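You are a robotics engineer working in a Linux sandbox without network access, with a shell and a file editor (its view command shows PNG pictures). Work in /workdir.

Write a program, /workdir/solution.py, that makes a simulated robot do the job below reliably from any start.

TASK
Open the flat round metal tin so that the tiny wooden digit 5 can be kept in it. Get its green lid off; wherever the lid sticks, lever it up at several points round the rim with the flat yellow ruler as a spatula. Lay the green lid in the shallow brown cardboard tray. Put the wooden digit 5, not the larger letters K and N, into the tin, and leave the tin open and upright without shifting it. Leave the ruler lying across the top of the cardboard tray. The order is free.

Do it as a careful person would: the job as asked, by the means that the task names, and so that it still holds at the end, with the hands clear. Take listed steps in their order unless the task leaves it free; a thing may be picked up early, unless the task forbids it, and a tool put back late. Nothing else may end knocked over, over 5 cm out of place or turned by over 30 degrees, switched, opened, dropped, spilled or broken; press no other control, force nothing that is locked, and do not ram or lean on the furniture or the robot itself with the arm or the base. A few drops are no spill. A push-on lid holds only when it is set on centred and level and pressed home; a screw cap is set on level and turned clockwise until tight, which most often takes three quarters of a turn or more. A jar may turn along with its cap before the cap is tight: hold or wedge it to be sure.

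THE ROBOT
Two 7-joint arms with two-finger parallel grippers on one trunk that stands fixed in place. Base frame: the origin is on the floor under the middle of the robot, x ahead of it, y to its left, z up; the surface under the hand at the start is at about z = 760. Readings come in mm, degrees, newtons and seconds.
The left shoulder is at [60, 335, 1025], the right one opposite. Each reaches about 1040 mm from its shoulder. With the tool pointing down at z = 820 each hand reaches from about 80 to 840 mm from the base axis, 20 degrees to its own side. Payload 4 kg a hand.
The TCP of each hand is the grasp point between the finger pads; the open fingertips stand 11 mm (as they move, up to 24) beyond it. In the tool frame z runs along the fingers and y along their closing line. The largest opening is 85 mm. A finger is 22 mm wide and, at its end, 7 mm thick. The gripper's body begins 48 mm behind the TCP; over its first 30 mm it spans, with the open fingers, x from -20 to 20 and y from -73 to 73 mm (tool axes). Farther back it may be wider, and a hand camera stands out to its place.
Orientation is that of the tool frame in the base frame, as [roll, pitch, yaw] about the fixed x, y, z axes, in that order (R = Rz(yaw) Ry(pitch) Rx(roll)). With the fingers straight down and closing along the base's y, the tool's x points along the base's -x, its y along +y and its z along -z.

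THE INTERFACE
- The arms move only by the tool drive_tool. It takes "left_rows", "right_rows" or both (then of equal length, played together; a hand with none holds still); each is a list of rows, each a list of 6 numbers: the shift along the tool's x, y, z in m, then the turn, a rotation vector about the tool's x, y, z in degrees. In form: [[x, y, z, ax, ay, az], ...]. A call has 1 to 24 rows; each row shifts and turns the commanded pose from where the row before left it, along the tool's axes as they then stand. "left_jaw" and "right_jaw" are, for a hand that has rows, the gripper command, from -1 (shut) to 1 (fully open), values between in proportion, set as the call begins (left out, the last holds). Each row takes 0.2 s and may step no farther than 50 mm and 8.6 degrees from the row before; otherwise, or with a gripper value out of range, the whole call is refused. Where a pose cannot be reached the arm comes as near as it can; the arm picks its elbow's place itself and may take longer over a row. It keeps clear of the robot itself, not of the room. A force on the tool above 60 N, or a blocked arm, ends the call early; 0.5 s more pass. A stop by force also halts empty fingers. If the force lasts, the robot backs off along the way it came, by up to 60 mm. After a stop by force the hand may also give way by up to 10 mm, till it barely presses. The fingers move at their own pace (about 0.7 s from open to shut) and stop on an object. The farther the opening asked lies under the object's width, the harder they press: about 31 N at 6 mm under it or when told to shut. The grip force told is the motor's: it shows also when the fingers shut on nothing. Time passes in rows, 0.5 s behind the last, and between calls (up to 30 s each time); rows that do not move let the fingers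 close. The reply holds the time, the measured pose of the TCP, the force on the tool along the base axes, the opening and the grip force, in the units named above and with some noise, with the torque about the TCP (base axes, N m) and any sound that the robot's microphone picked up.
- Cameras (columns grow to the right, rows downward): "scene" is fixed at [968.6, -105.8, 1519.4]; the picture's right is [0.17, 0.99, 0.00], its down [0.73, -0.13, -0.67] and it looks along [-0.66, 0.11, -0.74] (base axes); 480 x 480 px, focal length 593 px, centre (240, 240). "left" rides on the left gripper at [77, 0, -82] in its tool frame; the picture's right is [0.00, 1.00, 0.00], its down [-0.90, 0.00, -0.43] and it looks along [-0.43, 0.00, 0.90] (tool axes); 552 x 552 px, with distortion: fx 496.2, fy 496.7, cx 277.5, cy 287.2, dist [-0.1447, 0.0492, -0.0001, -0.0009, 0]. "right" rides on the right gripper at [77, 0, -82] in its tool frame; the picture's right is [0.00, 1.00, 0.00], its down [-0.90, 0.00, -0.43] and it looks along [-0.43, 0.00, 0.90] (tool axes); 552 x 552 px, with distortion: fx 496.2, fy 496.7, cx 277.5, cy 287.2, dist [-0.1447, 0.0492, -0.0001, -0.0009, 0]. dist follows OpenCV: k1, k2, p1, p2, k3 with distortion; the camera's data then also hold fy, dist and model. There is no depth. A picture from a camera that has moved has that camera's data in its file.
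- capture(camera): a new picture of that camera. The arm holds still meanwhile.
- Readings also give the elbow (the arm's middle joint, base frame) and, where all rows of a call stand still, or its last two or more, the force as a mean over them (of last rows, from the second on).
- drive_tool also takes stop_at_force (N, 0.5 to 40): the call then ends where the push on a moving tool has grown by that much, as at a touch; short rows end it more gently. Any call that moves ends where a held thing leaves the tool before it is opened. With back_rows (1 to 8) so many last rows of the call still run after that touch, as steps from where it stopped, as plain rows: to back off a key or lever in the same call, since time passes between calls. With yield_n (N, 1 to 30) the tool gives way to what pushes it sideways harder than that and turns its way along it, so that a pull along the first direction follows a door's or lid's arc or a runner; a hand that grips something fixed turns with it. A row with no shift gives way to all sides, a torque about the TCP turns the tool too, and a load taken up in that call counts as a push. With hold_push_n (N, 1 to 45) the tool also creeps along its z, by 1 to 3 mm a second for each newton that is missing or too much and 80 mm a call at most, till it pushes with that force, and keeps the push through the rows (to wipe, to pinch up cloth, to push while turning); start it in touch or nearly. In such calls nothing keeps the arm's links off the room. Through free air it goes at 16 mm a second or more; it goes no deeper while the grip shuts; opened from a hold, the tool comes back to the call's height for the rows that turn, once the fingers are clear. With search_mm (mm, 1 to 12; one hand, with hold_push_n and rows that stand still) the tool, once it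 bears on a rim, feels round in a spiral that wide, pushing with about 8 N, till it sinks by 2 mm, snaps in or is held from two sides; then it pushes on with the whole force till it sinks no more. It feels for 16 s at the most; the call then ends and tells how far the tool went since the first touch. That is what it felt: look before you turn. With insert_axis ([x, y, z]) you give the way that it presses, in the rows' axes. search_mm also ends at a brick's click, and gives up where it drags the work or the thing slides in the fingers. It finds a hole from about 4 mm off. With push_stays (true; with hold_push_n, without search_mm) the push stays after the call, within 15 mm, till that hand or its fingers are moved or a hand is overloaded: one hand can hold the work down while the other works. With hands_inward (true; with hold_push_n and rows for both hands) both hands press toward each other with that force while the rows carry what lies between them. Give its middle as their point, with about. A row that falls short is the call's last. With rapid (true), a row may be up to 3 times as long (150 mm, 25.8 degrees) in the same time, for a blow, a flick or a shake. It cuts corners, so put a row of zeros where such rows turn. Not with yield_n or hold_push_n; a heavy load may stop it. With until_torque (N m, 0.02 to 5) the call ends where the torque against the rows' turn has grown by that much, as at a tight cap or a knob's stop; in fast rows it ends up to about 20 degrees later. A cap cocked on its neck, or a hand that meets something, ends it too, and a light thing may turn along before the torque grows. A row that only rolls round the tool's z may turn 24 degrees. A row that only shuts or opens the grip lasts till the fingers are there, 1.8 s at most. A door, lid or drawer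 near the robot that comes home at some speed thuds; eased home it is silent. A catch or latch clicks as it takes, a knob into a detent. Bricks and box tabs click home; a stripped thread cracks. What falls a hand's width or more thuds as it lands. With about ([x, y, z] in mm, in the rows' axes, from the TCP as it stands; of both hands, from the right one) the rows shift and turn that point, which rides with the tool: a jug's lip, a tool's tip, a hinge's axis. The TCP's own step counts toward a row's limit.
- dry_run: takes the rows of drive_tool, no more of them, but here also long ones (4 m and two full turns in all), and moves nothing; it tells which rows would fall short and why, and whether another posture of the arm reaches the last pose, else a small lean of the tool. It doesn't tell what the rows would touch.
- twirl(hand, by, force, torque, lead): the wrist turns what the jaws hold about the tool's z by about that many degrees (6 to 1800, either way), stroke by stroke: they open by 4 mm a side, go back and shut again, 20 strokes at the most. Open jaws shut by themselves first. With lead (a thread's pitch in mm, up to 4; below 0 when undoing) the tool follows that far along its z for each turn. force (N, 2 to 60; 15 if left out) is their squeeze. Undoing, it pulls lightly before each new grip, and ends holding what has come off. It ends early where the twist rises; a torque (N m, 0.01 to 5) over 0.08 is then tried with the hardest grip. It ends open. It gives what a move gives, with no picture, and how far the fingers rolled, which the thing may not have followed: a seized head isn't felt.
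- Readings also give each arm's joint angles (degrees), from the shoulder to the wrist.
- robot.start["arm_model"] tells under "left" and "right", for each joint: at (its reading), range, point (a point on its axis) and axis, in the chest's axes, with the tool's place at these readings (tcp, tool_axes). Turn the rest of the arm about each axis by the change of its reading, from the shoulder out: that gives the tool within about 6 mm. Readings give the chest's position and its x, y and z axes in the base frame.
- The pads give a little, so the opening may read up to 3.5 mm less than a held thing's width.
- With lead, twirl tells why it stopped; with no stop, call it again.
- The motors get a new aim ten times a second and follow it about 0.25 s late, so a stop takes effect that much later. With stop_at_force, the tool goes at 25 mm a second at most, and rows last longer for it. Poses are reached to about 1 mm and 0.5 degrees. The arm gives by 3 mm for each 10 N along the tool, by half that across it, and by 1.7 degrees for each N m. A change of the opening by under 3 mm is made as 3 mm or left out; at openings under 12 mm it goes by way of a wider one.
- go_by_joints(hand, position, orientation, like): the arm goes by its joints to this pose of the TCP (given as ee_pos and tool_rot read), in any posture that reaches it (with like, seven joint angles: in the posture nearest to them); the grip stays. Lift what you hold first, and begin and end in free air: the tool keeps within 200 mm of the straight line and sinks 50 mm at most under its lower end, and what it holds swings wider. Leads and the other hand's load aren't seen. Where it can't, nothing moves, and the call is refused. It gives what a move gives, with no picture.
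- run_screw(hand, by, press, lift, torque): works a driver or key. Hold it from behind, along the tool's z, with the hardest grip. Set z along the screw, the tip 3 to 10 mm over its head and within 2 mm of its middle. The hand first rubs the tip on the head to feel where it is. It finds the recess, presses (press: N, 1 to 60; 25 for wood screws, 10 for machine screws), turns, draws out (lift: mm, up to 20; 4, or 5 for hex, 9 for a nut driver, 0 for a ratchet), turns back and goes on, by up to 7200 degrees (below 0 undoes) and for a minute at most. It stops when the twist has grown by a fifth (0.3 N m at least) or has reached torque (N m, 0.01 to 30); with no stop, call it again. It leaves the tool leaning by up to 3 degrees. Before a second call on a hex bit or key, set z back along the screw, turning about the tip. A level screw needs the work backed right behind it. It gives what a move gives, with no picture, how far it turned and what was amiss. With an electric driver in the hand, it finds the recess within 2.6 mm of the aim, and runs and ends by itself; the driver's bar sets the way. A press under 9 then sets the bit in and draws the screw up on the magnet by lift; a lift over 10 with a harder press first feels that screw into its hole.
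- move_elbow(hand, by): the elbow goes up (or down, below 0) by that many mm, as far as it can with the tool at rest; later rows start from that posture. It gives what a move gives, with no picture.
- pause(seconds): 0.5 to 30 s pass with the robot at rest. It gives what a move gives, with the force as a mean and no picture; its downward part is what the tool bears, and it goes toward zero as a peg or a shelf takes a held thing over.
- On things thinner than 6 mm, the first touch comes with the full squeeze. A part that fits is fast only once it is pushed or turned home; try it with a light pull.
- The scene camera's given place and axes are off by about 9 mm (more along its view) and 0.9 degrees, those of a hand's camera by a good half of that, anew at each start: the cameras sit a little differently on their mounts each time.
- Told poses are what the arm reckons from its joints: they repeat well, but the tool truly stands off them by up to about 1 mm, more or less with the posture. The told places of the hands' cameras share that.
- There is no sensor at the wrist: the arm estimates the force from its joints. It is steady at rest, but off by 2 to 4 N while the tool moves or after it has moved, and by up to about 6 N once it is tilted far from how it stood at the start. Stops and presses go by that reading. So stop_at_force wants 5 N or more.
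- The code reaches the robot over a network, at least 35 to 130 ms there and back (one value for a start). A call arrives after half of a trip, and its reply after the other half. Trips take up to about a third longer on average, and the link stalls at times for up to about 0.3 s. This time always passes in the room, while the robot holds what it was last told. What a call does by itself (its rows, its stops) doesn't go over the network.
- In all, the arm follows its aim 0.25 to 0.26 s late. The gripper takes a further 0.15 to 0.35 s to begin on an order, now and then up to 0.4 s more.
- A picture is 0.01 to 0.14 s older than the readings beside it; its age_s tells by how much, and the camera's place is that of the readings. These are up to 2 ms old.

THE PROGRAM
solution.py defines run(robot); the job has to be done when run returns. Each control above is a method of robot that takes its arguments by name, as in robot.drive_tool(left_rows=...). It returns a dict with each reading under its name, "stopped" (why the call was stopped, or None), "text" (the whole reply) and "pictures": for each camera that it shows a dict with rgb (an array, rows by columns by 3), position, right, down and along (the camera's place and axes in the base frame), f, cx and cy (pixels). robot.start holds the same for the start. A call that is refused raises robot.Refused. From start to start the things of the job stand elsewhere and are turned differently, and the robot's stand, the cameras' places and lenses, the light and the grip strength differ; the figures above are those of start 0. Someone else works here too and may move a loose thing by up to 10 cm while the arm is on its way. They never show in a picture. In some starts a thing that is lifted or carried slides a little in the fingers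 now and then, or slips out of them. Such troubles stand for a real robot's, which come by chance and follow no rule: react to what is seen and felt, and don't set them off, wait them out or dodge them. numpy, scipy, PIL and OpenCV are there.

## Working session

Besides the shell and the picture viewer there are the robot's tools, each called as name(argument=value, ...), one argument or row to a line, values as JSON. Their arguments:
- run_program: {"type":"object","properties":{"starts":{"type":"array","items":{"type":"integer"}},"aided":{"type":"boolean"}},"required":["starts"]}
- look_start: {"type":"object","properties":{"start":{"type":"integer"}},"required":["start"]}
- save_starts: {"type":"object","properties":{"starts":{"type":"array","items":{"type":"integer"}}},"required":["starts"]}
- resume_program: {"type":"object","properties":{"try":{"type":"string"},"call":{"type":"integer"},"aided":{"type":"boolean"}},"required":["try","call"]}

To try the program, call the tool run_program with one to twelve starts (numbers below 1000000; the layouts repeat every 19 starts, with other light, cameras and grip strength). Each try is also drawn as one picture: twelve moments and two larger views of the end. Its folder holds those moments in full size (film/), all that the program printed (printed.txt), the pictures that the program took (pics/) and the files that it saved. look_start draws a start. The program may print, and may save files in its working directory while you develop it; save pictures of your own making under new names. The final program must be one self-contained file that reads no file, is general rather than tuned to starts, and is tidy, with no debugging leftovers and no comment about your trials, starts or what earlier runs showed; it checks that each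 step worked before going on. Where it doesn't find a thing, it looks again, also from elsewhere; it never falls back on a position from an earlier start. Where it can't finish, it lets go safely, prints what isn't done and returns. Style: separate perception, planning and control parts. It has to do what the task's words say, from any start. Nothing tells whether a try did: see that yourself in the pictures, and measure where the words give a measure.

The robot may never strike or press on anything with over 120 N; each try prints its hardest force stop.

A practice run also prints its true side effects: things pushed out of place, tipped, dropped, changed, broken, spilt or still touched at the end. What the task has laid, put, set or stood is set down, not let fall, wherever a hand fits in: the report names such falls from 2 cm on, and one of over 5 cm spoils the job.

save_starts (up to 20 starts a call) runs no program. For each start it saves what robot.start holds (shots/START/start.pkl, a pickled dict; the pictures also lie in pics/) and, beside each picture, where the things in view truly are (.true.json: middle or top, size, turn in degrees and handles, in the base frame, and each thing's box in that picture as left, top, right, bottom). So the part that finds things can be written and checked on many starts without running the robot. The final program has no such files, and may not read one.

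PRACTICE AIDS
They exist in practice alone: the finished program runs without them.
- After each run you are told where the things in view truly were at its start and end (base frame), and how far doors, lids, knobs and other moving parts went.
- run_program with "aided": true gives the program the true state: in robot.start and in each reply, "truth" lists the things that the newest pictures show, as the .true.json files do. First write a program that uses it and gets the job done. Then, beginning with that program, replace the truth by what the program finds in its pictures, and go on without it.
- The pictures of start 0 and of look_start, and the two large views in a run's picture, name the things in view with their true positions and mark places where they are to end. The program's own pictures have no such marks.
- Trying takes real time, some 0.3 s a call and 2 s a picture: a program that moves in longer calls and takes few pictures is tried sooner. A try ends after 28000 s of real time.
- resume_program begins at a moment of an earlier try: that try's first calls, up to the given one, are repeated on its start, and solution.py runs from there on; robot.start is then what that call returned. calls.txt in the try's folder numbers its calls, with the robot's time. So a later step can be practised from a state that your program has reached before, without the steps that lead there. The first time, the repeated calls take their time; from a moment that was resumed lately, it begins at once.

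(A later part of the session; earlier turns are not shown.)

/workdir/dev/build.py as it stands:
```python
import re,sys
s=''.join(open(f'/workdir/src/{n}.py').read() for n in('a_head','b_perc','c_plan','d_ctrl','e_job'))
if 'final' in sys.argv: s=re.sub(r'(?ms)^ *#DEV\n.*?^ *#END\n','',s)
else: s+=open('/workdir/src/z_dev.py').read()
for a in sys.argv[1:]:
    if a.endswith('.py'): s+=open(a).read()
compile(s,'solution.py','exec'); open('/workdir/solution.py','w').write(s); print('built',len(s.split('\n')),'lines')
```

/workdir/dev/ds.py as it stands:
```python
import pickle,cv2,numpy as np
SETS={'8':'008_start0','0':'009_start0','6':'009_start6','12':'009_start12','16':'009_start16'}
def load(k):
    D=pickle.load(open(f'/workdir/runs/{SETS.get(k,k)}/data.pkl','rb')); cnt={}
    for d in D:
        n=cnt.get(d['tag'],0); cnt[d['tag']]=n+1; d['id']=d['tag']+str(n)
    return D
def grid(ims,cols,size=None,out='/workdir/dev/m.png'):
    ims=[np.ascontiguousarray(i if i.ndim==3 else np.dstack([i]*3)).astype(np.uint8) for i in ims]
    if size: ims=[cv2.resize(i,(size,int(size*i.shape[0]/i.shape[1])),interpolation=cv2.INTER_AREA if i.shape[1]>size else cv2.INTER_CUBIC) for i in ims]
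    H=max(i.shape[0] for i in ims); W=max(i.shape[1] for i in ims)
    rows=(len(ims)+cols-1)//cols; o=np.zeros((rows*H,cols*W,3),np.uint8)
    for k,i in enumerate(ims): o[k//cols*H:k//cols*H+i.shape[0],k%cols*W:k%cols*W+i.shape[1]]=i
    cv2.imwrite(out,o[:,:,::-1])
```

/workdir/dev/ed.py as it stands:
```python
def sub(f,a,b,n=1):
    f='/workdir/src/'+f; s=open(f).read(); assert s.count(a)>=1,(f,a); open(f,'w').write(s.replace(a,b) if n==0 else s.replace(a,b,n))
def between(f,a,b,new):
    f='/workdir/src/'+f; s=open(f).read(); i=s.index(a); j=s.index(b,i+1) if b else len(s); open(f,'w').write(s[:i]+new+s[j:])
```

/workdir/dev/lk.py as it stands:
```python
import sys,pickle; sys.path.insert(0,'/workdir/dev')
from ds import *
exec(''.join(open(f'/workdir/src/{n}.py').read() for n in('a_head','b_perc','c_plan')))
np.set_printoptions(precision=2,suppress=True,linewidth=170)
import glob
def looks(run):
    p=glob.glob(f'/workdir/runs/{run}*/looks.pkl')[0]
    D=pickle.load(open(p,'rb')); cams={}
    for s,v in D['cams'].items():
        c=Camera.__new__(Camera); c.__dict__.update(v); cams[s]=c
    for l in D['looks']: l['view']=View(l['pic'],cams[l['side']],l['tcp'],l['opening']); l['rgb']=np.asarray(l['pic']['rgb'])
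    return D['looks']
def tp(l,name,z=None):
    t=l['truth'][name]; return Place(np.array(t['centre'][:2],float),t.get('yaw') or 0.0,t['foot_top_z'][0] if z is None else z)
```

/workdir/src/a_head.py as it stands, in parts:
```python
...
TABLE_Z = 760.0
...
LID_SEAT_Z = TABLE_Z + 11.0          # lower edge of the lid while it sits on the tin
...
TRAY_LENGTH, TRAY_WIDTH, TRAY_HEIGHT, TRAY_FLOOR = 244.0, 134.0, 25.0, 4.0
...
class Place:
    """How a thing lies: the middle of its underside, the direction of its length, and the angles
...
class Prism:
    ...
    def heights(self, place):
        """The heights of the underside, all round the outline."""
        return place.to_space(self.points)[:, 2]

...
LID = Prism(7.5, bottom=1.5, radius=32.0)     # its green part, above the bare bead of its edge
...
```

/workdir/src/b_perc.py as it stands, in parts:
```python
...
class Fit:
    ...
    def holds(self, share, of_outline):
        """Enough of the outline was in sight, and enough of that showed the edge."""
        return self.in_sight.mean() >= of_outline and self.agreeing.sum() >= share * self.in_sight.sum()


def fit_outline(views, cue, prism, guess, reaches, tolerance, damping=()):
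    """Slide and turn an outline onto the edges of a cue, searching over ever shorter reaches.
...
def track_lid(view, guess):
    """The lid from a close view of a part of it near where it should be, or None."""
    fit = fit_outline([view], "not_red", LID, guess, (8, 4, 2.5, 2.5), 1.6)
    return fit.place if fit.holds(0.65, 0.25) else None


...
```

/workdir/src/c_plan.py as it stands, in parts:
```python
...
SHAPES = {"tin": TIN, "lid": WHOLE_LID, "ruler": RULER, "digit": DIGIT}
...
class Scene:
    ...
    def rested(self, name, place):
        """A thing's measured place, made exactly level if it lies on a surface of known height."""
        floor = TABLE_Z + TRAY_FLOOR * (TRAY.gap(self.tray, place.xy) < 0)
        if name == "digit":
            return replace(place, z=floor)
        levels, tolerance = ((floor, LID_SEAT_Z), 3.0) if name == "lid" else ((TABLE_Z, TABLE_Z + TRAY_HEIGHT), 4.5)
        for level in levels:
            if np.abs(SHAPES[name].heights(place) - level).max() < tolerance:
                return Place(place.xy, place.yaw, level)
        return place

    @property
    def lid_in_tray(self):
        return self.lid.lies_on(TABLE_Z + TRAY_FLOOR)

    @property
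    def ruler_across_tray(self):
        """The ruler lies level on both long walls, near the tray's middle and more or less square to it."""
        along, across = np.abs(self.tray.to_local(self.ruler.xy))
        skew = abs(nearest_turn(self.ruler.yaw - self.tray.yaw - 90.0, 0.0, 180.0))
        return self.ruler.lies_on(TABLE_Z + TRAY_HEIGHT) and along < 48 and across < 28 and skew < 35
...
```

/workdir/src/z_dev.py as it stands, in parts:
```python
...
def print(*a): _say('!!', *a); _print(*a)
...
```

View /workdir/dev/m.png

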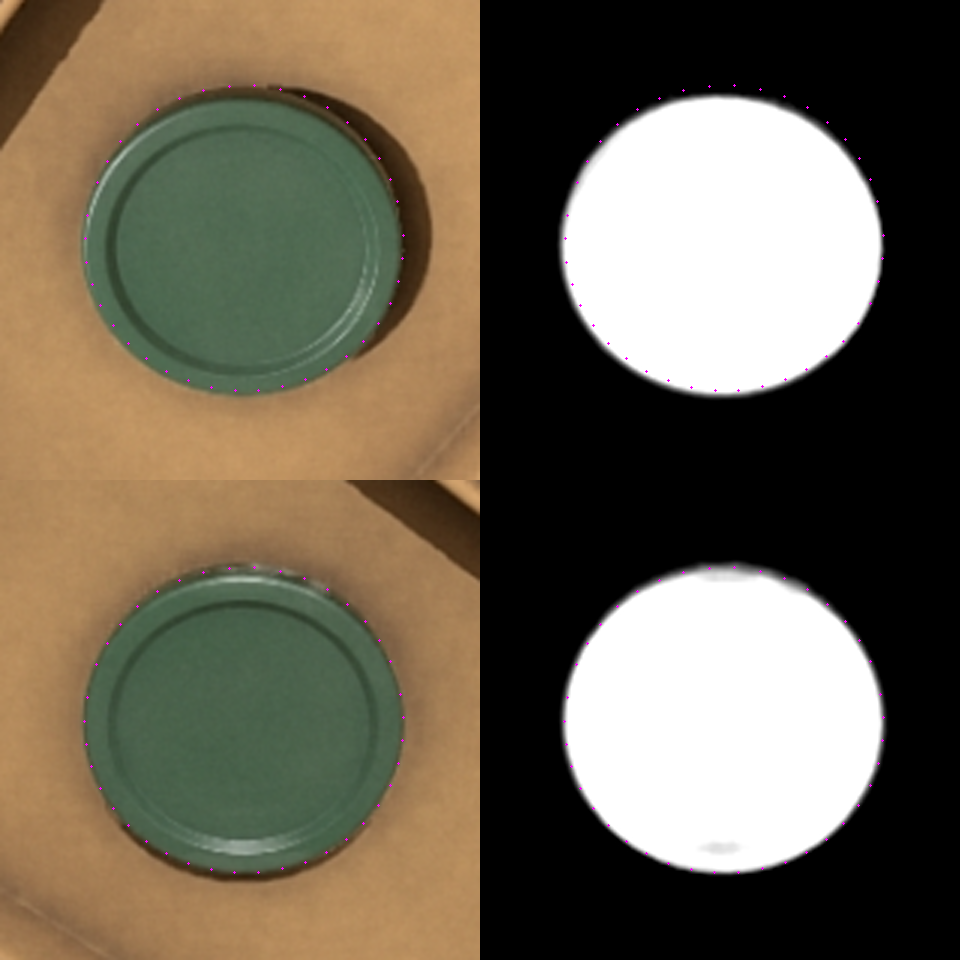

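```bash
cd /workdir && grep -B7 -A3 'load has left' runs/013_start21/log.txt | cut -c1-250; echo; grep -B4 -A1 'load has left' runs/013_start22/log.txt | cut -c1-250
```

```text
 70 t=111 prise l n=5 p=[412.3, 9.8, 798.6] yaw=35.1 F=[-1.3, 0.4, 0.0] w=34.0 g=19.6 j=[48, 42, 18, 97, -28, 49, -50]  
 71 look #24 tin lid=[470.0, 50.0],90.0,t4,z[769.0, 785.0] needle tin=[470.0, 50.0],90.0,t0,z[760.0, 775.0] ruler=[318.0, -56.0],35.0,t5,z[771.0, 800.0]
 72 t=114 prise l n=12 p=[402.2, 2.6, 794.5] yaw=34.9 F=[2.5, 3.0, -1.1] w=34.0 g=19.6 j=[46, 43, 16, 97, -30, 49, -48]  
    plan_put_down P(321.6,6.5,yaw 239.9,z 760.0)   
 73 t=116 carry l n=6 p=[401.9, 2.9, 817.9] yaw=34.7 F=[-0.8, 1.2, -0.5] w=34.0 g=19.6 j=[55, 40, 22, 98, -23, 48, -56]  
 74 t=120 carry l n=17 p=[376.6, 102.6, 817.6] yaw=60.2 F=[0.6, 1.0, 1.8] w=34.0 g=20.4 j=[51, 32, 26, 117, -30, 38, -64]  
 75 t=122 put_down l n=7 p=[376.7, 102.5, 800.2] yaw=60.1 F=[1.0, 2.5, 2.4] w=23.3 g=0.1 j=[50, 34, 25, 117, -32, 35, -62] stopped in row 4 (left hand): the held thing left the tool; the comman 
!! Trouble: the load has left the fingers
 76 t=123 withdraw l n=5 p=[377.0, 102.4, 811.9] yaw=60.1 F=[-0.3, 2.5, 0.7] w=27.8 g=0.0 j=[51, 33, 26, 117, -30, 37, -64]  
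 77 t=124 withdraw l n=3 p=[376.7, 103.0, 845.9] yaw=60.2 F=[-0.1, 1.3, -0.6] w=27.8 g=0.0 j=[53, 29, 29, 115, -26, 43, -68]  
 78 t=130 look_from l n=23 p=[317.1, -33.7, 970.1] yaw=-96.5 F=[1.6, 1.5, 1.4] w=27.8 g=0.0 j=[50, 23, -6, 93, 2, 65, 40]  
--
215 t=338 take r n=2 p=[320.3, 4.7, 782.3] yaw=64.4 F=[-0.5, -0.4, 2.8] w=40.7 g=0.1 j=[62, 38, 14, 111, -16, 33, 28]  
216 t=340 take r n=3 p=[320.4, 4.9, 783.0] yaw=64.4 F=[-0.7, -1.0, 4.5] w=34.0 g=19.8 j=[62, 38, 14, 111, -16, 33, 28]  
217 t=342 take r n=5 p=[320.3, 4.4, 789.2] yaw=64.4 F=[-1.7, -0.9, -1.3] w=34.0 g=20.4 j=[62, 37, 15, 111, -16, 34, 27]  
218 t=344 carry r n=6 p=[320.2, 4.3, 817.4] yaw=64.4 F=[-0.3, 1.9, -2.1] w=34.0 g=20.2 j=[63, 34, 16, 110, -14, 39, 26]  
219 t=349 carry r n=23 p=[423.9, -190.9, 817.1] yaw=34.4 F=[-0.8, 0.2, 0.7] w=34.0 g=20.4 j=[36, 32, 22, 116, -19, 36, 33]  
220 t=350 lay_ruler r n=2 p=[424.2, -191.2, 813.9] yaw=34.4 F=[-0.8, 0.3, 1.3] w=34.0 g=20.2 j=[37, 32, 23, 116, -21, 36, 34]  
221 t=351 lay_ruler r n=14 p=[424.1, -191.3, 812.0] yaw=34.3 F=[-0.6, -0.6, 0.9] w=27.4 g=0.0 j=[38, 32, 23, 116, -21, 35, 34] stopped in row 3 (right hand): the held thing left the tool; the comma 
!! Trouble: the load has left the fingers
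222 t=353 withdraw r n=5 p=[423.9, -191.2, 824.2] yaw=34.4 F=[-0.7, -1.2, -1.2] w=27.8 g=0.0 j=[38, 31, 24, 116, -20, 37, 33]  
223 t=354 withdraw r n=3 p=[423.8, -191.4, 844.6] yaw=34.4 F=[-1.3, 0.0, -0.5] w=27.8 g=0.2 j=[39, 28, 25, 114, -18, 41, 32]  
224 t=356 look_from r n=10 p=[460.3, -206.9, 970.0] yaw=-23.3 F=[-2.5, -0.2, 0.4] w=27.8 g=0.1 j=[49, 23, 44, 99, -17, 65, -22]  

 54 t=81 prise l n=5 p=[526.3, 120.6, 798.4] yaw=-95.1 F=[-1.2, -1.1, -0.3] w=33.8 g=25.6 j=[28, 45, -2, 88, 12, 50, 58]  
 55 look #20 tin lid=[520.0, 50.0],90.0,t3,z[770.0, 784.0] needle tin=[520.0, 50.0],90.0,t0,z[760.0, 775.0] ruler=[537.0, 235.0],85.0,t5,z[771.0, 801.0]
 56 t=84 prise l n=11 p=[527.8, 133.7, 793.4] yaw=-95.1 F=[0.5, -1.5, 0.1] w=33.8 g=25.1 j=[29, 46, 0, 88, 14, 51, 57]  
 57 t=86 lever_lid l n=16 p=[493.5, 132.8, 801.0] yaw=-72.3 F=[-0.6, 0.3, -0.4] w=26.6 g=0.0 j=[32, 44, 4, 90, 7, 54, 39] stopped in row 8 (left hand): the held thing left the tool; the comman 
!! Trouble: the load has left the fingers
 58 t=88 withdraw l n=5 p=[493.1, 132.9, 812.7] yaw=-72.4 F=[0.3, -0.4, -0.8] w=26.6 g=0.0 j=[31, 43, 3, 90, 7, 56, 39]  
--
 74 t=114 take l n=3 p=[510.0, 140.6, 783.1] yaw=-82.1 F=[-0.2, -0.7, 2.2] w=33.8 g=25.9 j=[20, 43, -5, 97, 4, 40, 56]  
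 75 t=115 take l n=5 p=[509.7, 141.1, 788.8] yaw=-82.1 F=[-0.2, 0.5, -0.1] w=33.8 g=26.4 j=[19, 42, -5, 97, 4, 41, 56]  
 76 t=117 carry l n=6 p=[510.0, 141.2, 818.6] yaw=-82.0 F=[-1.3, 0.2, -2.0] w=33.8 g=26.0 j=[22, 40, -3, 94, 6, 48, 53]  
 77 t=118 carry l n=16 p=[457.9, 116.1, 818.7] yaw=-82.0 F=[-0.3, 1.2, -1.3] w=26.6 g=0.0 j=[28, 37, -3, 101, 6, 44, 47] stopped in row 5 (left hand): the held thing left the tool; the comman 
!! Trouble: the load has left the fingers
 78 t=120 withdraw l n=5 p=[458.0, 116.3, 830.5] yaw=-82.0 F=[-0.4, 0.9, -1.5] w=26.6 g=0.1 j=[28, 36, -3, 101, 6, 46, 47]  
--
161 t=251 take r n=3 p=[425.2, 132.2, 782.4] yaw=5.0 F=[-0.2, -0.8, 2.9] w=33.8 g=26.5 j=[62, 54, 21, 74, -21, 56, -33]  
162 t=252 take r n=5 p=[424.8, 131.9, 787.9] yaw=5.0 F=[-1.1, 0.1, -0.6] w=33.8 g=26.1 j=[62, 53, 21, 74, -21, 56, -32]  
163 t=254 carry r n=6 p=[424.5, 132.3, 819.0] yaw=5.0 F=[-0.9, -0.8, -0.7] w=33.8 g=26.0 j=[62, 51, 22, 72, -19, 60, -34]  
164 t=255 carry r n=24 p=[424.6, 132.6, 817.8] yaw=18.1 F=[-0.2, 0.3, -0.3] w=26.6 g=0.1 j=[61, 51, 18, 72, -16, 60, -23] stopped in row 4 (right hand): the held thing left the tool; the comma 
!! Trouble: the load has left the fingers
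165 t=257 withdraw r n=5 p=[424.9, 132.7, 830.0] yaw=18.0 F=[0.2, -0.7, -1.0] w=26.6 g=0.0 j=[61, 50, 18, 72, -16, 61, -23]  
--
182 t=283 take r n=3 p=[423.9, 132.0, 782.2] yaw=11.7 F=[-0.4, -2.3, 3.5] w=33.8 g=25.9 j=[62, 54, 21, 74, -20, 56, -26]  
183 t=284 take r n=5 p=[423.6, 132.4, 788.4] yaw=11.7 F=[0.4, -1.1, -1.0] w=33.8 g=26.3 j=[62, 53, 21, 74, -20, 56, -26]  
184 t=286 carry r n=6 p=[424.2, 132.6, 818.3] yaw=11.7 F=[0.2, -0.4, -0.5] w=33.8 g=26.1 j=[62, 51, 21, 73, -19, 60, -27]  
185 t=291 carry r n=24 p=[447.8, -29.0, 818.3] yaw=61.8 F=[-0.1, -1.4, 0.7] w=26.6 g=0.1 j=[42, 40, 7, 96, -7, 45, 30] stopped in row 23 (right hand): the held thing left the tool; the comm 
!! Trouble: the load has left the fingers
186 t=293 withdraw r n=5 p=[447.9, -29.4, 830.1] yaw=61.8 F=[0.8, -0.4, -0.5] w=26.6 g=0.2 j=[42, 38, 7, 95, -6, 47, 30]  
```

```bash
cd /workdir && cat > dev/t1.py <<'E'
exec(open('/workdir/dev/lk.py').read())
L=looks('012_start29')
for i,l in enumerate(L):
    t=l['truth'].get('tin lid')
    if t and t.get('tilt',0)>=3:
        g=Place(np.array(t['centre'][:2],float)+[1,1],0,LID_SEAT_Z)
        f=fit_outline([l['view']], "not_red", LID, g, (8, 4, 2.5, 2.5), 1.6)
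        print(i,t['tilt'],t['centre'],l['tcp'].round(),f.place.xy,round(f.in_sight.mean(),2),round(f.agreeing.sum()/max(f.in_sight.sum(),1),2))
E
python3 dev/t1.py
```

```text
23 5 [520.0, 0.0, 778.0] [527.  73. 800.] [520.51   1.84] 0.63 1.0
29 8 [521.0, 0.0, 778.0] [457.  37. 798.] [519.27   1.7 ] 0.64 0.95
30 6 [522.0, 0.0, 777.0] [451. -47. 794.] [519.45  -0.77] 0.52 1.0
31 6 [522.0, 0.0, 778.0] [460. -43. 798.] [519.42  -1.38] 0.62 0.96
32 6 [522.0, 0.0, 777.0] [520.  -1. 865.] [521.08  -0.03] 1.0 0.7
33 6 [522.0, 0.0, 777.0] [549.  20. 960.] [521.33  -0.14] 1.0 0.9
34 6 [522.0, 0.0, 777.0] [520.   0. 865.] [521.01  -0.16] 1.0 0.7
35 6 [522.0, 0.0, 777.0] [550.  20. 959.] [521.59  -0.12] 1.0 0.98
36 6 [522.0, 0.0, 777.0] [521.   0. 866.] [521.14  -0.03] 1.0 0.69
37 6 [522.0, 0.0, 777.0] [ 459. -100.  960.] [521.21   0.45] 0.51 1.0
38 6 [522.0, 0.0, 777.0] [424. -83. 883.] [520.28  -0.47] 0.2 0.79
39 6 [522.0, 0.0, 777.0] [ 436. -171.  959.] [521.89  -0.21] 0.44 0.13
40 6 [522.0, 0.0, 777.0] [429. -64. 885.] [521.19  -0.44] 0.35 0.83
41 6 [522.0, 0.0, 777.0] [433. -53. 796.] [523.   1.] 0.0 0.0
42 6 [522.0, 0.0, 777.0] [ 436. -183.  960.] [523.49  -1.78] 0.38 0.11
43 6 [522.0, 0.0, 777.0] [429. -62. 886.] [521.54  -0.32] 0.38 0.87
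44 6 [522.0, 0.0, 777.0] [433. -53. 795.] [523.   1.] 0.0 0.0
45 6 [522.0, 0.0, 777.0] [ 435. -181.  959.] [522.78  -1.74] 0.38 0.15
46 6 [522.0, 0.0, 777.0] [429. -63. 885.] [521.68  -0.25] 0.37 0.89
47 6 [522.0, 0.0, 777.0] [434. -53. 796.] [523.   1.] 0.0 0.0
48 6 [522.0, 0.0, 777.0] [ 435. -181.  960.] [522.89  -1.38] 0.39 0.11
49 6 [522.0, 0.0, 777.0] [429. -63. 885.] [521.62  -0.02] 0.36 0.79
50 6 [522.0, 0.0, 777.0] [ 435. -181.  960.] [523.04  -1.67] 0.39 0.15
51 6 [522.0, 0.0, 777.0] [430. -64. 885.] [521.65  -0.14] 0.35 0.81
```

```bash
cd /workdir && cat > dev/e1.py <<'E'
exec(open('/workdir/dev/ed.py').read())
between('c_plan','        levels, tolerance = ((floor, LID_SEAT_Z)','    @property\n    def lid_in_tray','''        levels = {"lid": ((floor, 7.0), (LID_SEAT_Z, 4.5)), "ruler": ((TABLE_Z, 4.5), (TABLE_Z + TRAY_HEIGHT, 4.5))}
        for level, tolerance in levels[name]:
            if np.abs(SHAPES[name].heights(place) - level).max() < tolerance:
                return Place(place.xy, place.yaw, level)
        return place

''')
sub('b_perc','return fit.place if fit.holds(0.65, 0.25) else None','return fit.place if fit.holds(0.55, 0.25) else None')
E
cat dev/ed.py; python3 dev/e1.py && sed -n '/def rested/,/def ruler_across/p' src/c_plan.py && python3 dev/build.py
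```

```text
def sub(f,a,b,n=1):
    f='/workdir/src/'+f; s=open(f).read(); assert s.count(a)>=1,(f,a); open(f,'w').write(s.replace(a,b) if n==0 else s.replace(a,b,n))
def between(f,a,b,new):
    f='/workdir/src/'+f; s=open(f).read(); i=s.index(a); j=s.index(b,i+1) if b else len(s); open(f,'w').write(s[:i]+new+s[j:])Traceback (most recent call last):
  File "/workdir/dev/e1.py", line 2, in <module>
    between('c_plan','        levels, tolerance = ((floor, LID_SEAT_Z)','    @property\n    def lid_in_tray','''        levels = {"lid": ((floor, 7.0), (LID_SEAT_Z, 4.5)), "ruler": ((TABLE_Z, 4.5), (TABLE_Z + TRAY_HEIGHT, 4.5))}
    ~~~~~~~^^^^^^^^^^^^^^^^^^^^^^^^^^^^^^^^^^^^^^^^^^^^^^^^^^^^^^^^^^^^^^^^^^^^^^^^^^^^^^^^^^^^^^^^^^^^^^^^^^^^^^^^^^^^^^^^^^^^^^^^^^^^^^^^^^^^^^^^^^^^^^^^^^^^^^^^^^^^^^^^^^^^^^^^^^^^^^^^^^^^^^^^^^^^^^^^^^^^^^^^^^^^^^^^^^^^^^^^^
            for level, tolerance in levels[name]:
            ^^^^^^^^^^^^^^^^^^^^^^^^^^^^^^^^^^^^^
    ...<3 lines>...
    
    
    ''')
    ^^^^
  File "<string>", line 4, in between
FileNotFoundError: [Errno 2] No such file or directory: '/workdir/src/c_plan'
```

```bash
cd /workdir && sed -i "s#f='/workdir/src/'+f;#f='/workdir/src/'+f+('' if f.endswith('.py') else '.py');#" dev/ed.py && python3 dev/e1.py && sed -n '/def rested/,/def ruler_across/p' src/c_plan.py && python3 dev/build.py
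```

```text
    def rested(self, name, place):
        """A thing's measured place, made exactly level if it lies on a surface of known height."""
        floor = TABLE_Z + TRAY_FLOOR * (TRAY.gap(self.tray, place.xy) < 0)
        if name == "digit":
            return replace(place, z=floor)
        levels = {"lid": ((floor, 7.0), (LID_SEAT_Z, 4.5)), "ruler": ((TABLE_Z, 4.5), (TABLE_Z + TRAY_HEIGHT, 4.5))}
        for level, tolerance in levels[name]:
            if np.abs(SHAPES[name].heights(place) - level).max() < tolerance:
                return Place(place.xy, place.yaw, level)
        return place

    @property
    def lid_in_tray(self):
        return self.lid.lies_on(TABLE_Z + TRAY_FLOOR)

    @property
    def ruler_across_tray(self):
built 1461 lines
```

run_program(
  starts=[30,31,32,33,34,35,36,37,29],
  aided=true,
)

```text
start 30: the program ran to its end; ended at 345 s after 210 calls; force stops 0; side effects: none; picture: runs/014_start30/film.png
truly, at the start (base frame, mm): tin lid middle [570.0, 0.0, 775.0], turned 90.0 degrees; carton lid top [521.0, -203.0, 764.0], turned 65.0 degrees; wooden digit five middle [485.0, 43.0, 761.0], turned -83.0 degrees; needle tin middle [570.0, 0.0, 768.0], turned 90.0 degrees; ruler middle [470.0, 242.0, 761.0], turned 93.0 degrees; box lid middle [521.0, -203.0, 772.0], turned 65.0 degrees; slotted base middle [670.0, 90.0, 763.0], turned 94.0 degrees; napkin holder middle [715.0, 325.0, 797.0], turned 93.0 degrees; napkin holder middle [792.0, 323.0, 797.0], turned 89.0 degrees; napkin holder middle [728.0, 450.0, 797.0], turned 86.0 degrees; engraved panel middle [708.0, -73.0, 761.0], turned 96.0 degrees; plain panel middle [698.0, -197.0, 761.0], turned 85.0 degrees; wooden letter n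 middle [680.0, -295.0, 761.0], turned 65.0 degrees
truly, at the end (base frame, mm): tin lid middle [533.0, -180.0, 769.0], turned 84.0 degrees; carton lid top [521.0, -203.0, 764.0], turned 65.0 degrees; wooden digit five middle [570.0, 0.0, 765.0], turned -82.0 degrees; needle tin middle [570.0, 0.0, 768.0], turned 91.0 degrees; ruler middle [522.0, -203.0, 786.0], turned 155.0 degrees; box lid middle [521.0, -203.0, 772.0], turned 65.0 degrees; wooden letter n middle [680.0, -295.0, 761.0], turned 65.0 degrees; plain panel middle [698.0, -197.0, 761.0], turned 85.0 degrees
Trouble: the ruler is not where it was
The job is done.
t 345 calls 210 pics 54

start 31: the program ran to its end; ended at 426 s after 266 calls; force stops 0; side effects: none; picture: runs/014_start31/film.png
truly, at the start (base frame, mm): tin lid middle [570.0, 100.0, 775.0], turned 90.0 degrees; carton lid top [496.0, -109.0, 764.0], turned 102.0 degrees; wooden digit five middle [613.0, 43.0, 761.0], turned -119.0 degrees; needle tin middle [570.0, 100.0, 768.0], turned 90.0 degrees; ruler middle [412.0, 196.0, 761.0], turned -79.0 degrees; box lid middle [496.0, -109.0, 772.0], turned 102.0 degrees; slotted base middle [670.0, 190.0, 763.0], turned 94.0 degrees; wooden letter n middle [680.0, -195.0, 761.0], turned 65.0 degrees; plain panel middle [698.0, -97.0, 761.0], turned 85.0 degrees; napkin holder middle [715.0, 425.0, 797.0], turned 93.0 degrees; engraved panel middle [708.0, 27.0, 761.0], turned 96.0 degrees; wooden letter k middle [700.0, -230.0, 761.0], turned 110.0 degrees; napkin holder middle [792.0, 423.0, 797.0], turned 89.0 degrees
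truly, at the end (base frame, mm): tin lid middle [492.0, -84.0, 769.0], turned 89.0 degrees; carton lid top [496.0, -109.0, 764.0], turned 102.0 degrees; wooden digit five middle [569.0, 99.0, 765.0], turned -118.0 degrees; needle tin middle [569.0, 99.0, 768.0], turned 90.0 degrees; ruler middle [497.0, -110.0, 786.0], turned -168.0 degrees; box lid middle [496.0, -109.0, 772.0], turned 102.0 degrees; wooden letter k middle [700.0, -230.0, 761.0], turned 110.0 degrees; slotted base middle [670.0, 190.0, 763.0], turned 94.0 degrees; wooden letter n middle [680.0, -195.0, 761.0], turned 65.0 degrees
Trouble: the load has left the fingers
Trouble: the ruler is not where it was
Trouble: the load has left the fingers
Trouble: the load has left the fingers
Trouble: the load has left the fingers
The job is done.
t 426 calls 266 pics 63

start 32: the program ran to its end; ended at 274 s after 171 calls; force stops 0; side effects: none; picture: runs/014_start32/film.png
truly, at the start (base frame, mm): tin lid middle [570.0, 0.0, 775.0], turned 90.0 degrees; carton lid top [509.0, -191.0, 764.0], turned -83.0 degrees; wooden digit five middle [477.0, 128.0, 761.0], turned -35.0 degrees; needle tin middle [570.0, 0.0, 768.0], turned 90.0 degrees; ruler middle [379.0, 17.0, 761.0], turned -82.0 degrees; box lid middle [509.0, -191.0, 772.0], turned -83.0 degrees; slotted base middle [670.0, 90.0, 763.0], turned 94.0 degrees; plain panel middle [698.0, -197.0, 761.0], turned 85.0 degrees; wooden letter n middle [680.0, -295.0, 761.0], turned 65.0 degrees; napkin holder middle [715.0, 325.0, 797.0], turned 93.0 degrees; wooden letter k middle [700.0, -330.0, 761.0], turned 110.0 degrees; engraved panel middle [708.0, -73.0, 761.0], turned 96.0 degrees; napkin holder middle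 [792.0, 323.0, 797.0], turned 89.0 degrees; napkin holder middle [728.0, 450.0, 797.0], turned 86.0 degrees; varnish bottle middle [907.0, 220.0, 820.0], turned 152.0 degrees
truly, at the end (base frame, mm): tin lid middle [507.0, -166.0, 769.0], turned 87.0 degrees; carton lid top [509.0, -191.0, 764.0], turned -83.0 degrees; wooden digit five middle [568.0, -1.0, 765.0], turned -34.0 degrees; needle tin middle [568.0, 0.0, 768.0], turned 91.0 degrees; ruler middle [508.0, -192.0, 786.0], turned 6.0 degrees; box lid middle [509.0, -191.0, 772.0], turned -83.0 degrees; wooden letter n middle [680.0, -295.0, 761.0], turned 65.0 degrees; plain panel middle [698.0, -197.0, 761.0], turned 85.0 degrees
The job is done.
t 274 calls 171 pics 46

start 33: the program ran to its end; ended at 274 s after 170 calls; force stops 0; side effects: none; picture: runs/014_start33/film.png
truly, at the start (base frame, mm): tin lid middle [520.0, 0.0, 775.0], turned 90.0 degrees; carton lid top [464.0, -263.0, 764.0], turned 53.0 degrees; wooden digit five middle [430.0, 128.0, 761.0], turned -164.0 degrees; needle tin middle [520.0, 0.0, 768.0], turned 90.0 degrees; ruler middle [352.0, 183.0, 761.0], turned -109.0 degrees; box lid middle [464.0, -263.0, 772.0], turned 53.0 degrees; slotted base middle [620.0, 90.0, 763.0], turned 94.0 degrees; napkin holder middle [665.0, 325.0, 797.0], turned 93.0 degrees; wooden letter n middle [630.0, -295.0, 761.0], turned 65.0 degrees; napkin holder middle [742.0, 323.0, 797.0], turned 89.0 degrees; wooden letter k middle [650.0, -330.0, 761.0], turned 110.0 degrees; plain panel middle [648.0, -197.0, 761.0], turned 85.0 degrees; napkin holder middle [678.0, 450.0, 797.0], turned 86.0 degrees; engraved panel middle [658.0, -73.0, 761.0],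 turned 96.0 degrees; varnish bottle middle [857.0, 220.0, 820.0], turned 152.0 degrees; napkin holder middle [785.0, 430.0, 798.0], turned 84.0 degrees
truly, at the end (base frame, mm): tin lid middle [479.0, -243.0, 769.0], turned 93.0 degrees; carton lid top [464.0, -263.0, 764.0], turned 53.0 degrees; wooden digit five middle [520.0, 0.0, 765.0], turned -169.0 degrees; needle tin middle [519.0, 0.0, 768.0], turned 90.0 degrees; ruler middle [463.0, -262.0, 786.0], turned -37.0 degrees; box lid middle [464.0, -263.0, 772.0], turned 53.0 degrees; napkin holder middle [665.0, 325.0, 797.0], turned 93.0 degrees; wooden letter k middle [650.0, -330.0, 761.0], turned 110.0 degrees; wooden letter n middle [630.0, -295.0, 761.0], turned 65.0 degrees; napkin holder middle [742.0, 323.0, 797.0], turned 89.0 degrees; plain panel middle [648.0, -197.0, 761.0], turned 85.0 degrees
Trouble: the digit is not where it was
The job is done.
t 274 calls 170 pics 43

start 34: the program ran to its end; ended at 355 s after 225 calls; force stops 0; side effects: none; picture: runs/014_start34/film.png
truly, at the start (base frame, mm): tin lid middle [520.0, 50.0, 775.0], turned 90.0 degrees; carton lid top [446.0, -204.0, 764.0], turned -94.0 degrees; wooden digit five middle [575.0, 189.0, 761.0], turned 80.0 degrees; needle tin middle [520.0, 50.0, 768.0], turned 90.0 degrees; ruler middle [337.0, 251.0, 761.0], turned -77.0 degrees; box lid middle [446.0, -204.0, 772.0], turned -94.0 degrees; wooden letter n middle [630.0, -245.0, 761.0], turned 65.0 degrees; wooden letter k middle [650.0, -280.0, 761.0], turned 110.0 degrees; plain panel middle [648.0, -147.0, 761.0], turned 85.0 degrees; slotted base middle [620.0, 140.0, 763.0], turned 94.0 degrees; napkin holder middle [665.0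, 375.0, 797.0], turned 93.0 degrees; engraved panel middle [658.0, -23.0, 761.0], turned 96.0 degrees; napkin holder middle [742.0, 373.0, 797.0], turned 89.0 degrees; napkin holder middle [678.0, 500.0, 797.0], turned 86.0 degrees; sanding block middle [850.0, -270.0, 775.0], turned 170.0 degrees
truly, at the end (base frame, mm): tin lid middle [448.0, -178.0, 769.0], turned 81.0 degrees; carton lid top [446.0, -204.0, 764.0], turned -94.0 degrees; wooden digit five middle [520.0, 52.0, 765.0], turned 78.0 degrees; needle tin middle [520.0, 51.0, 768.0], turned 90.0 degrees; ruler middle [444.0, -203.0, 786.0], turned -4.0 degrees; box lid middle [446.0, -204.0, 772.0], turned -94.0 degrees; napkin holder middle [665.0, 375.0, 797.0], turned 93.0 degrees; wooden letter k middle [650.0, -280.0, 761.0], turned 110.0 degrees; wooden letter n middle [630.0, -245.0, 761.0], turned 65.0 degrees; slotted base middle [620.0, 140.0, 763.0], turned 94.0 degrees; plain panel middle [648.0, -147.0, 761.0], turned 85.0 degrees
Trouble: the load has left the fingers
Trouble: the load has left the fingers
Trouble: the load has left the fingers
The job is done.
t 355 calls 225 pics 54

start 35: the program ran to its end; ended at 372 s after 232 calls; force stops 0; side effects: none; picture: runs/014_start35/film.png
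truly, at the start (base frame, mm): tin lid middle [470.0, 50.0, 775.0], turned 90.0 degrees; carton lid top [420.0, -170.0, 764.0], turned 90.0 degrees; wooden digit five middle [473.0, -12.0, 761.0], turned -83.0 degrees; needle tin middle [470.0, 50.0, 768.0], turned 90.0 degrees; ruler middle [386.0, 293.0, 761.0], turned -54.0 degrees; box lid middle [420.0, -170.0, 772.0], turned 90.0 degrees; wooden letter n middle [580.0, -245.0, 761.0], turned 65.0 degrees; wooden letter k middle [600.0, -280.0, 761.0], turned 110.0 degrees; plain panel middle [598.0, -147.0, 761.0], turned 85.0 degrees; napkin holder middle [615.0, 375.0, 797.0], turned 93.0 degrees; slotted base middle [570.0, 140.0, 763.0], turned 94.0 degrees; engraved panel middle [608.0, -23.0, 761.0], turned 96.0 degrees; napkin holder middle [692.0, 373.0, 797.0], turned 89.0 degrees; napkin holder middle [628.0, 500.0, 797.0], turned 86.0 degrees; sanding block middle [800.0, -270.0, 775.0], turned 170.0 degrees; scorched panel middle [799.0, -116.0, 761.0], turned 102.0 degrees
truly, at the end (base frame, mm): tin lid middle [424.0, -144.0, 769.0], turned 90.0 degrees; carton lid top [420.0, -170.0, 764.0], turned 90.0 degrees; wooden digit five middle [469.0, 48.0, 765.0], turned -84.0 degrees; needle tin middle [470.0, 48.0, 768.0], turned 90.0 degrees; ruler middle [419.0, -170.0, 786.0], turned 0.0 degrees; box lid middle [420.0, -170.0, 772.0], turned 90.0 degrees; napkin holder middle [615.0, 375.0, 797.0], turned 93.0 degrees; wooden letter k middle [600.0, -280.0, 761.0], turned 110.0 degrees; wooden letter n middle [580.0, -245.0, 761.0], turned 65.0 degrees; slotted base middle [570.0, 140.0, 763.0], turned 94.0 degrees; plain panel middle [598.0, -147.0, 761.0], turned 85.0 degrees
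Trouble: the load has left the fingers
Trouble: the ruler is not where it was
Trouble: the ruler is not where it was
Trouble: the ruler is not where it was
Trouble: the ruler is not where it was
The job is done.
t 372 calls 232 pics 60

start 36: the program ran to its end; ended at 671 s after 440 calls; force stops 0; side effects: none; picture: runs/014_start36/film.png
truly, at the start (base frame, mm): tin lid middle [520.0, 0.0, 775.0], turned 90.0 degrees; carton lid top [411.0, -197.0, 764.0], turned 80.0 degrees; wooden digit five middle [444.0, 55.0, 761.0], turned 52.0 degrees; needle tin middle [520.0, 0.0, 768.0], turned 90.0 degrees; ruler middle [370.0, 174.0, 761.0], turned -94.0 degrees; box lid middle [411.0, -197.0, 772.0], turned 80.0 degrees; wooden letter n middle [630.0, -295.0, 761.0], turned 65.0 degrees; plain panel middle [648.0, -197.0, 761.0], turned 85.0 degrees; wooden letter k middle [650.0, -330.0, 761.0], turned 110.0 degrees; slotted base middle [620.0, 90.0, 763.0], turned 94.0 degrees; engraved panel middle [658.0, -73.0, 761.0], turned 96.0 degrees; napkin holder middle [665.0, 325.0, 797.0], turned 93.0 degrees
truly, at the end (base frame, mm): tin lid middle [520.0, 0.0, 775.0], turned 90.0 degrees; carton lid top [411.0, -197.0, 764.0], turned 80.0 degrees; wooden digit five middle [444.0, 55.0, 761.0], turned 52.0 degrees; needle tin middle [520.0, 0.0, 768.0], turned 90.0 degrees; ruler middle [370.0, 174.0, 761.0], turned -94.0 degrees; box lid middle [411.0, -197.0, 772.0], turned 80.0 degrees; plain panel middle [648.0, -197.0, 761.0], turned 85.0 degrees
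Trouble: the views of the lid do not agree
Trouble: the views of the lid do not agree
Trouble: the views of the lid do not agree
Trouble: the views of the lid do not agree
Trouble: the views of the lid do not agree
Trouble: the views of the lid do not agree
Trouble: the views of the lid do not agree
Trouble: the views of the lid do not agree
Trouble: the views of the lid do not agree
Trouble: the views of the lid do not agree
Trouble: the views of the lid do not agree
Trouble: the views of the lid do not agree
Trouble: the views of the lid do not agree
Trouble: the views of the lid do not agree
Trouble: the views of the lid do not agree
Trouble: the views of the lid do not agree
Trouble: the views of the lid do not agree
Trouble: the views of the lid do not agree
Trouble: the views of the lid do not agree
Trouble: the views of the lid do not agree
Not done: laying the lid in the tray; laying the ruler across the tray; putting the digit 5 into the tin.
t 671 calls 440 pics 200

start 37: the program ran to its end; ended at 243 s after 157 calls; force stops 0; side effects: none; picture: runs/014_start37/film.png
truly, at the start (base frame, mm): tin lid middle [470.0, 0.0, 775.0], turned 90.0 degrees; carton lid top [413.0, -193.0, 764.0], turned 98.0 degrees; wooden digit five middle [395.0, 237.0, 761.0], turned -122.0 degrees; needle tin middle [470.0, 0.0, 768.0], turned 90.0 degrees; ruler middle [286.0, 129.0, 761.0], turned 82.0 degrees; box lid middle [413.0, -193.0, 772.0], turned 98.0 degrees; plain panel middle [598.0, -197.0, 761.0], turned 85.0 degrees; wooden letter n middle [580.0, -295.0, 761.0], turned 65.0 degrees; napkin holder middle [615.0, 325.0, 797.0], turned 93.0 degrees; wooden letter k middle [600.0, -330.0, 761.0], turned 110.0 degrees;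 slotted base middle [570.0, 90.0, 763.0], turned 94.0 degrees; engraved panel middle [608.0, -73.0, 761.0], turned 96.0 degrees; napkin holder middle [692.0, 323.0, 797.0], turned 89.0 degrees; napkin holder middle [628.0, 450.0, 797.0], turned 86.0 degrees; varnish bottle middle [807.0, 220.0, 820.0], turned 152.0 degrees; napkin holder middle [735.0, 430.0, 798.0], turned 84.0 degrees
truly, at the end (base frame, mm): tin lid middle [410.0, -168.0, 769.0], turned 88.0 degrees; carton lid top [413.0, -193.0, 764.0], turned 98.0 degrees; wooden digit five middle [470.0, 0.0, 765.0], turned -120.0 degrees; needle tin middle [470.0, 0.0, 768.0], turned 90.0 degrees; ruler middle [413.0, -192.0, 786.0], turned -172.0 degrees; box lid middle [413.0, -193.0, 772.0], turned 98.0 degrees; napkin holder middle [615.0, 325.0, 797.0], turned 93.0 degrees; wooden letter k middle [600.0, -330.0, 761.0], turned 110.0 degrees; wooden letter n middle [580.0, -295.0, 761.0], turned 65.0 degrees; plain panel middle [598.0, -197.0, 761.0], turned 85.0 degrees
The job is done.
t 243 calls 157 pics 40

start 29: the program ran to its end; ended at 442 s after 268 calls; force stops 0; side effects: none; picture: runs/014_start29/film.png
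truly, at the start (base frame, mm): tin lid middle [520.0, 0.0, 775.0], turned 90.0 degrees; carton lid top [494.0, -205.0, 764.0], turned 66.0 degrees; wooden digit five middle [418.0, 90.0, 761.0], turned -67.0 degrees; needle tin middle [520.0, 0.0, 768.0], turned 90.0 degrees; ruler middle [353.0, 45.0, 761.0], turned 85.0 degrees; box lid middle [494.0, -205.0, 772.0], turned 66.0 degrees; slotted base middle [620.0, 90.0, 763.0], turned 94.0 degrees; wooden letter n middle [630.0, -295.0, 761.0], turned 65.0 degrees; wooden letter k middle [650.0, -330.0, 761.0], turned 110.0 degrees; plain panel middle [648.0, -197.0, 761.0], turned 85.0 degrees; napkin holder middle [665.0, 325.0, 797.0], turned 93.0 degrees; engraved panel middle [658.0, -73.0, 761.0], turned 96.0 degrees; napkin holder middle [742.0, 323.0, 797.0], turned 89.0 degrees
truly, at the end (base frame, mm): tin lid middle [505.0, -181.0, 769.0], turned 86.0 degrees; carton lid top [494.0, -205.0, 764.0], turned 66.0 degrees; wooden digit five middle [519.0, 0.0, 765.0], turned -68.0 degrees; needle tin middle [519.0, 0.0, 768.0], turned 90.0 degrees; ruler middle [496.0, -205.0, 786.0], turned 156.0 degrees; box lid middle [494.0, -205.0, 772.0], turned 66.0 degrees; wooden letter k middle [650.0, -330.0, 761.0], turned 110.0 degrees; wooden letter n middle [630.0, -295.0, 761.0], turned 65.0 degrees; plain panel middle [648.0, -197.0, 761.0], turned 85.0 degrees
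Trouble: the ruler is not where it was
Trouble: the load has left the fingers
Trouble: the load has left the fingers
Trouble: the load has left the fingers
Trouble: the load has left the fingers
The job is done.
t 442 calls 268 pics 62
```

```bash
cd /workdir; grep -vE '^ *[0-9]+ t=|look #' runs/014_start36/log.txt | cut -c1-220 | head -8; echo ----35; grep -vE '^ *[0-9]+ t=' runs/014_start35/log.txt | cut -c1-200 | sed -n '20,200p' | grep -vE 'track_held|track_lid'
```

```text
    find_lid P(520.7,-5.7,yaw -0.0,z 771.0)   tin lid=[520.0, 0.0],90.0,t0,z[771.0, 780.0]
    calibrate None   
!! Trouble: the views of the lid do not agree
    find_lid P(520.6,-5.7,yaw -0.0,z 771.0)   tin lid=[520.0, 0.0],90.0,t0,z[771.0, 780.0]
    calibrate None   
!! Trouble: the views of the lid do not agree
    find_lid P(521.0,-5.7,yaw 0.0,z 771.0)   tin lid=[520.0, 0.0],90.0,t0,z[771.0, 780.0]
    calibrate None   
----35
    find_tray P(420.1,-170.0,yaw 90.1,z 760.0)   box lid=[420.0, -170.0],90.0,t0,z[760.0, 785.0]
    find_ruler P(385.0,292.9,yaw 126.5,z 760.0)   ruler=[386.0, 293.0],-54.0,t0,z[760.0, 763.0]
    find_digit P(472.1,-11.5,yaw 280.0,z 760.0) [1.5s] [(0.95, [472.0, -12.0]), (0.94, [473.0, -12.0]), (0.74, [590.0, -282.0]), (0.69, [636.0, -63.0]), (0.68, [588.0, -284.0]), (0.67, [590.0, -66.0])
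    plan_lever_points (85.0,145.0,205.0)   
    plan_lever_grip (G(l,[-111.    0.],turn 0,w 34.0,d 0.0),(85.0,145.0,205.0))   
 37 look #16
    track_ruler P(386.0,293.2,yaw 126.1,z 760.0)   ruler=[386.0, 293.0],-54.0,t0,z[760.0, 763.0]
 40 look #17
    track_ruler P(385.9,293.2,yaw 126.2,z 760.0)   ruler=[386.0, 293.0],-54.0,t0,z[760.0, 763.0]
!! Trouble: the load has left the fingers
 52 look #18
    find_loose_ruler None   ruler=[386.0, 292.0],-54.0,t0,z[760.0, 763.0]
 54 look #19
    find_loose_ruler P(386.4,291.7,yaw 126.1,z 762.5,sl 0.6,ro 7.0)   ruler=[386.0, 292.0],-54.0,t0,z[760.0, 763.0]
 57 look #20
    track_ruler P(388.0,288.1,yaw 126.1,z 762.5,sl 0.6,ro 7.0)   ruler=[386.0, 292.0],-54.0,t0,z[760.0, 763.0]
 60 look #21
    track_ruler P(388.4,288.4,yaw 126.1,z 762.5,sl 0.6,ro 7.0)   ruler=[386.0, 292.0],-54.0,t0,z[760.0, 763.0]
    plan_put_down P(388.3,288.1,yaw 126.0,z 760.0)   
 76 look #22
    find_loose_ruler None   ruler=[386.0, 292.0],-54.0,t0,z[760.0, 763.0]
 78 look #23
    find_loose_ruler P(386.0,291.5,yaw 126.0,z 762.8,sl 0.5,ro 7.3)   ruler=[386.0, 292.0],-54.0,t0,z[760.0, 763.0]
    plan_lever_points (85.0,145.0,205.0)   
    plan_lever_grip (G(l,[-111.    0.],turn 0,w 34.0,d 0.0),(85.0,145.0,205.0)) [1.2s]  
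 81 look #24
    track_ruler P(385.9,292.0,yaw 125.9,z 762.8,sl 0.5,ro 7.3)   ruler=[386.0, 292.0],-54.0,t0,z[760.0, 763.0]
 84 look #25
    track_ruler P(385.8,292.0,yaw 125.9,z 762.8,sl 0.5,ro 7.3)   ruler=[386.0, 292.0],-54.0,t0,z[760.0, 763.0]
 92 look #26
 95 look #27
 98 look #28 tin lid=[470.0, 50.0],90.0,t4,z[770.0, 785.0] needle tin=[470.0, 50.0],90.0,t0,z[760.0, 775.0] ruler=[486.0, 235.0],-95.0,t5,z[772.0, 803.0]
102 look #29
105 look #30 tin lid=[470.0, 50.0],89.0,t5,z[768.0, 786.0] needle tin=[470.0, 50.0],90.0,t0,z[760.0, 775.0] ruler=[319.0, 156.0],-35.0,t5,z[772.0, 803.0]
109 look #31
112 look #32 tin lid=[470.0, 50.0],90.0,t4,z[769.0, 785.0] needle tin=[470.0, 50.0],90.0,t0,z[760.0, 775.0] ruler=[302.0, -29.0],25.0,t5,z[771.0, 801.0]
    plan_put_down P(322.2,5.3,yaw 230.0,z 760.0)   
    plan_lid_transfer (G(r,[0. 0.],turn 180,w 66.0,d -1.0),P(420.1,-145.0,yaw -359.9,z 764.0))   
124 look #33
127 look #34
134 look #35
    find_open_tin P(470.4,49.0,yaw 0.0,z 760.0)   needle tin=[470.0, 48.0],90.0,t0,z[760.0, 775.0]
144 look #36
    find_tray P(419.8,-170.4,yaw 90.1,z 760.0)   box lid=[420.0, -170.0],90.0,t0,z[760.0, 785.0]
146 look #37
    find_loose_lid None   tin lid=[424.0, -144.0],90.0,t0,z[764.0, 773.0]
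148 look #38
    find_loose_lid P(424.2,-144.5,yaw 0.0,z 764.7,sl 2.0,ro -0.1)   tin lid=[424.0, -144.0],90.0,t0,z[764.0, 773.0]
    plan_ruler_transfer (G(r,[0. 0.],turn 0,w 34.0,d 0.0),P(419.8,-170.4,yaw 180.1,z 785.0))   
151 look #39
    track_ruler None   ruler=[321.0, 5.0],50.0,t0,z[760.0, 763.0]
!! Trouble: the ruler is not where it was
154 look #40
    find_loose_ruler None   ruler=[321.0, 5.0],50.0,t0,z[760.0, 763.0]
156 look #41
    find_loose_ruler P(321.2,5.3,yaw 50.0,z 759.7,sl -0.1,ro -1.5)   ruler=[321.0, 5.0],50.0,t0,z[760.0, 763.0]
    plan_ruler_transfer (G(r,[0. 0.],turn 180,w 34.0,d 0.0),P(419.8,-170.4,yaw 360.1,z 785.0))   
159 look #42
    track_ruler None   ruler=[321.0, 5.0],50.0,t0,z[760.0, 763.0]
!! Trouble: the ruler is not where it was
162 look #43
    find_loose_ruler None   ruler=[321.0, 5.0],50.0,t0,z[760.0, 763.0]
164 look #44
    find_loose_ruler P(321.4,5.2,yaw 50.0,z 759.3,sl -0.0,ro -2.4)   ruler=[321.0, 5.0],50.0,t0,z[760.0, 763.0]
    plan_ruler_transfer (G(r,[0. 0.],turn 180,w 34.0,d 0.0),P(419.8,-170.4,yaw 360.1,z 785.0))   
167 look #45
    track_ruler None   ruler=[321.0, 5.0],50.0,t0,z[760.0, 763.0]
!! Trouble: the ruler is not where it was
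170 look #46
    find_loose_ruler None   ruler=[321.0, 5.0],50.0,t0,z[760.0, 763.0]
172 look #47
    find_loose_ruler P(321.3,5.2,yaw 50.0,z 758.8,sl 0.0,ro -2.4)   ruler=[321.0, 5.0],50.0,t0,z[760.0, 763.0]
    plan_ruler_transfer (G(r,[0. 0.],turn 180,w 34.0,d 0.0),P(419.8,-170.4,yaw 360.1,z 785.0))   
175 look #48
    track_ruler None   ruler=[321.0, 5.0],50.0,t0,z[760.0, 763.0]
!! Trouble: the ruler is not where it was
178 look #49
    find_loose_ruler None   ruler=[321.0, 5.0],50.0,t0,z[760.0, 763.0]
180 look #50
    find_loose_ruler P(321.5,5.4,yaw 50.0,z 759.0,sl -0.1,ro -1.6)   ruler=[321.0, 5.0],50.0,t0,z[760.0, 763.0]
    plan_ruler_transfer (G(r,[0. 0.],turn 180,w 34.0,d 0.0),P(419.8,-170.4,yaw 360.1,z 785.0))   
183 look #51
    track_ruler P(321.9,5.5,yaw 50.1,z 760.0)   ruler=[321.0, 5.0],50.0,t0,z[760.0, 763.0]
186 look #52
    track_ruler P(321.8,5.7,yaw 50.0,z 760.0)   ruler=[321.0, 5.0],50.0,t0,z[760.0, 763.0]
202 look #53
    find_tray P(419.6,-170.2,yaw 90.1,z 760.0)   box lid=[420.0, -170.0],90.0,t0,z[760.0, 785.0]
204 look #54
    find_loose_ruler None   ruler=[419.0, -170.0],0.0,t0,z[785.0, 788.0]
206 look #55
    find_loose_ruler P(419.6,-170.9,yaw 0.5,z 784.1,sl 0.1,ro -0.9)   ruler=[419.0, -170.0],0.0,t0,z[785.0, 788.0]
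    plan_digit_grip G(r,[0. 0.],turn 270,w 14.0,d 0.0)   
209 look #56
    track_digit P(473.3,-11.9,yaw 278.0,z 760.0)   wooden digit five=[473.0, -12.0],-83.0,t0,z[760.0, 763.0]
212 look #57
    track_digit P(473.7,-11.1,yaw 276.0,z 760.0)   wooden digit five=[473.0, -12.0],-83.0,t0,z[760.0, 763.0]
220 look #58
    find_open_tin P(470.5,48.8,yaw 0.0,z 760.0)   needle tin=[470.0, 48.0],90.0,t0,z[760.0, 775.0]
231 look #59
    find_open_tin P(470.1,48.8,yaw 0.0,z 760.0)   needle tin=[470.0, 48.0],90.0,t0,z[760.0, 775.0]
    digit_in_tin True  0.9 wooden digit five=[469.0, 48.0],-84.0,t0,z[764.0, 767.0]
!! The job is done.
```

```bash
cd /workdir && cat > dev/t1.py <<'E'
exec(open('/workdir/dev/lk.py').read())
L=looks('014_start36')
ims=[]
for i in range(4,10):
    l=L[i]; v=l['view']; p=tp(l,'tin lid')
    f=fit_outline([v], "not_red", LID, p, (20, 12, 6, 5), 3.0)
    print(i,f.place.xy,f.in_sight.mean(),f.agreeing.sum()/f.in_sight.sum())
    ims.append(l['rgb'])
for i in range(4,10): ims.append(np.dstack([(L[i]['view'].not_red*255).astype(np.uint8)]*3))
grid(ims,6,260)
E
python3 dev/t1.py
```

```text
4 [514.97   0.46] 1.0 0.6333333333333333
5 [515.75  -1.16] 1.0 0.49166666666666664
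6 [525.48   5.4 ] 1.0 0.625
7 [520.85   2.67] 1.0 0.48333333333333334
8 [526.9    0.27] 0.8833333333333333 0.6698113207547169
9 [522.39   1.66] 1.0 0.4666666666666667
```

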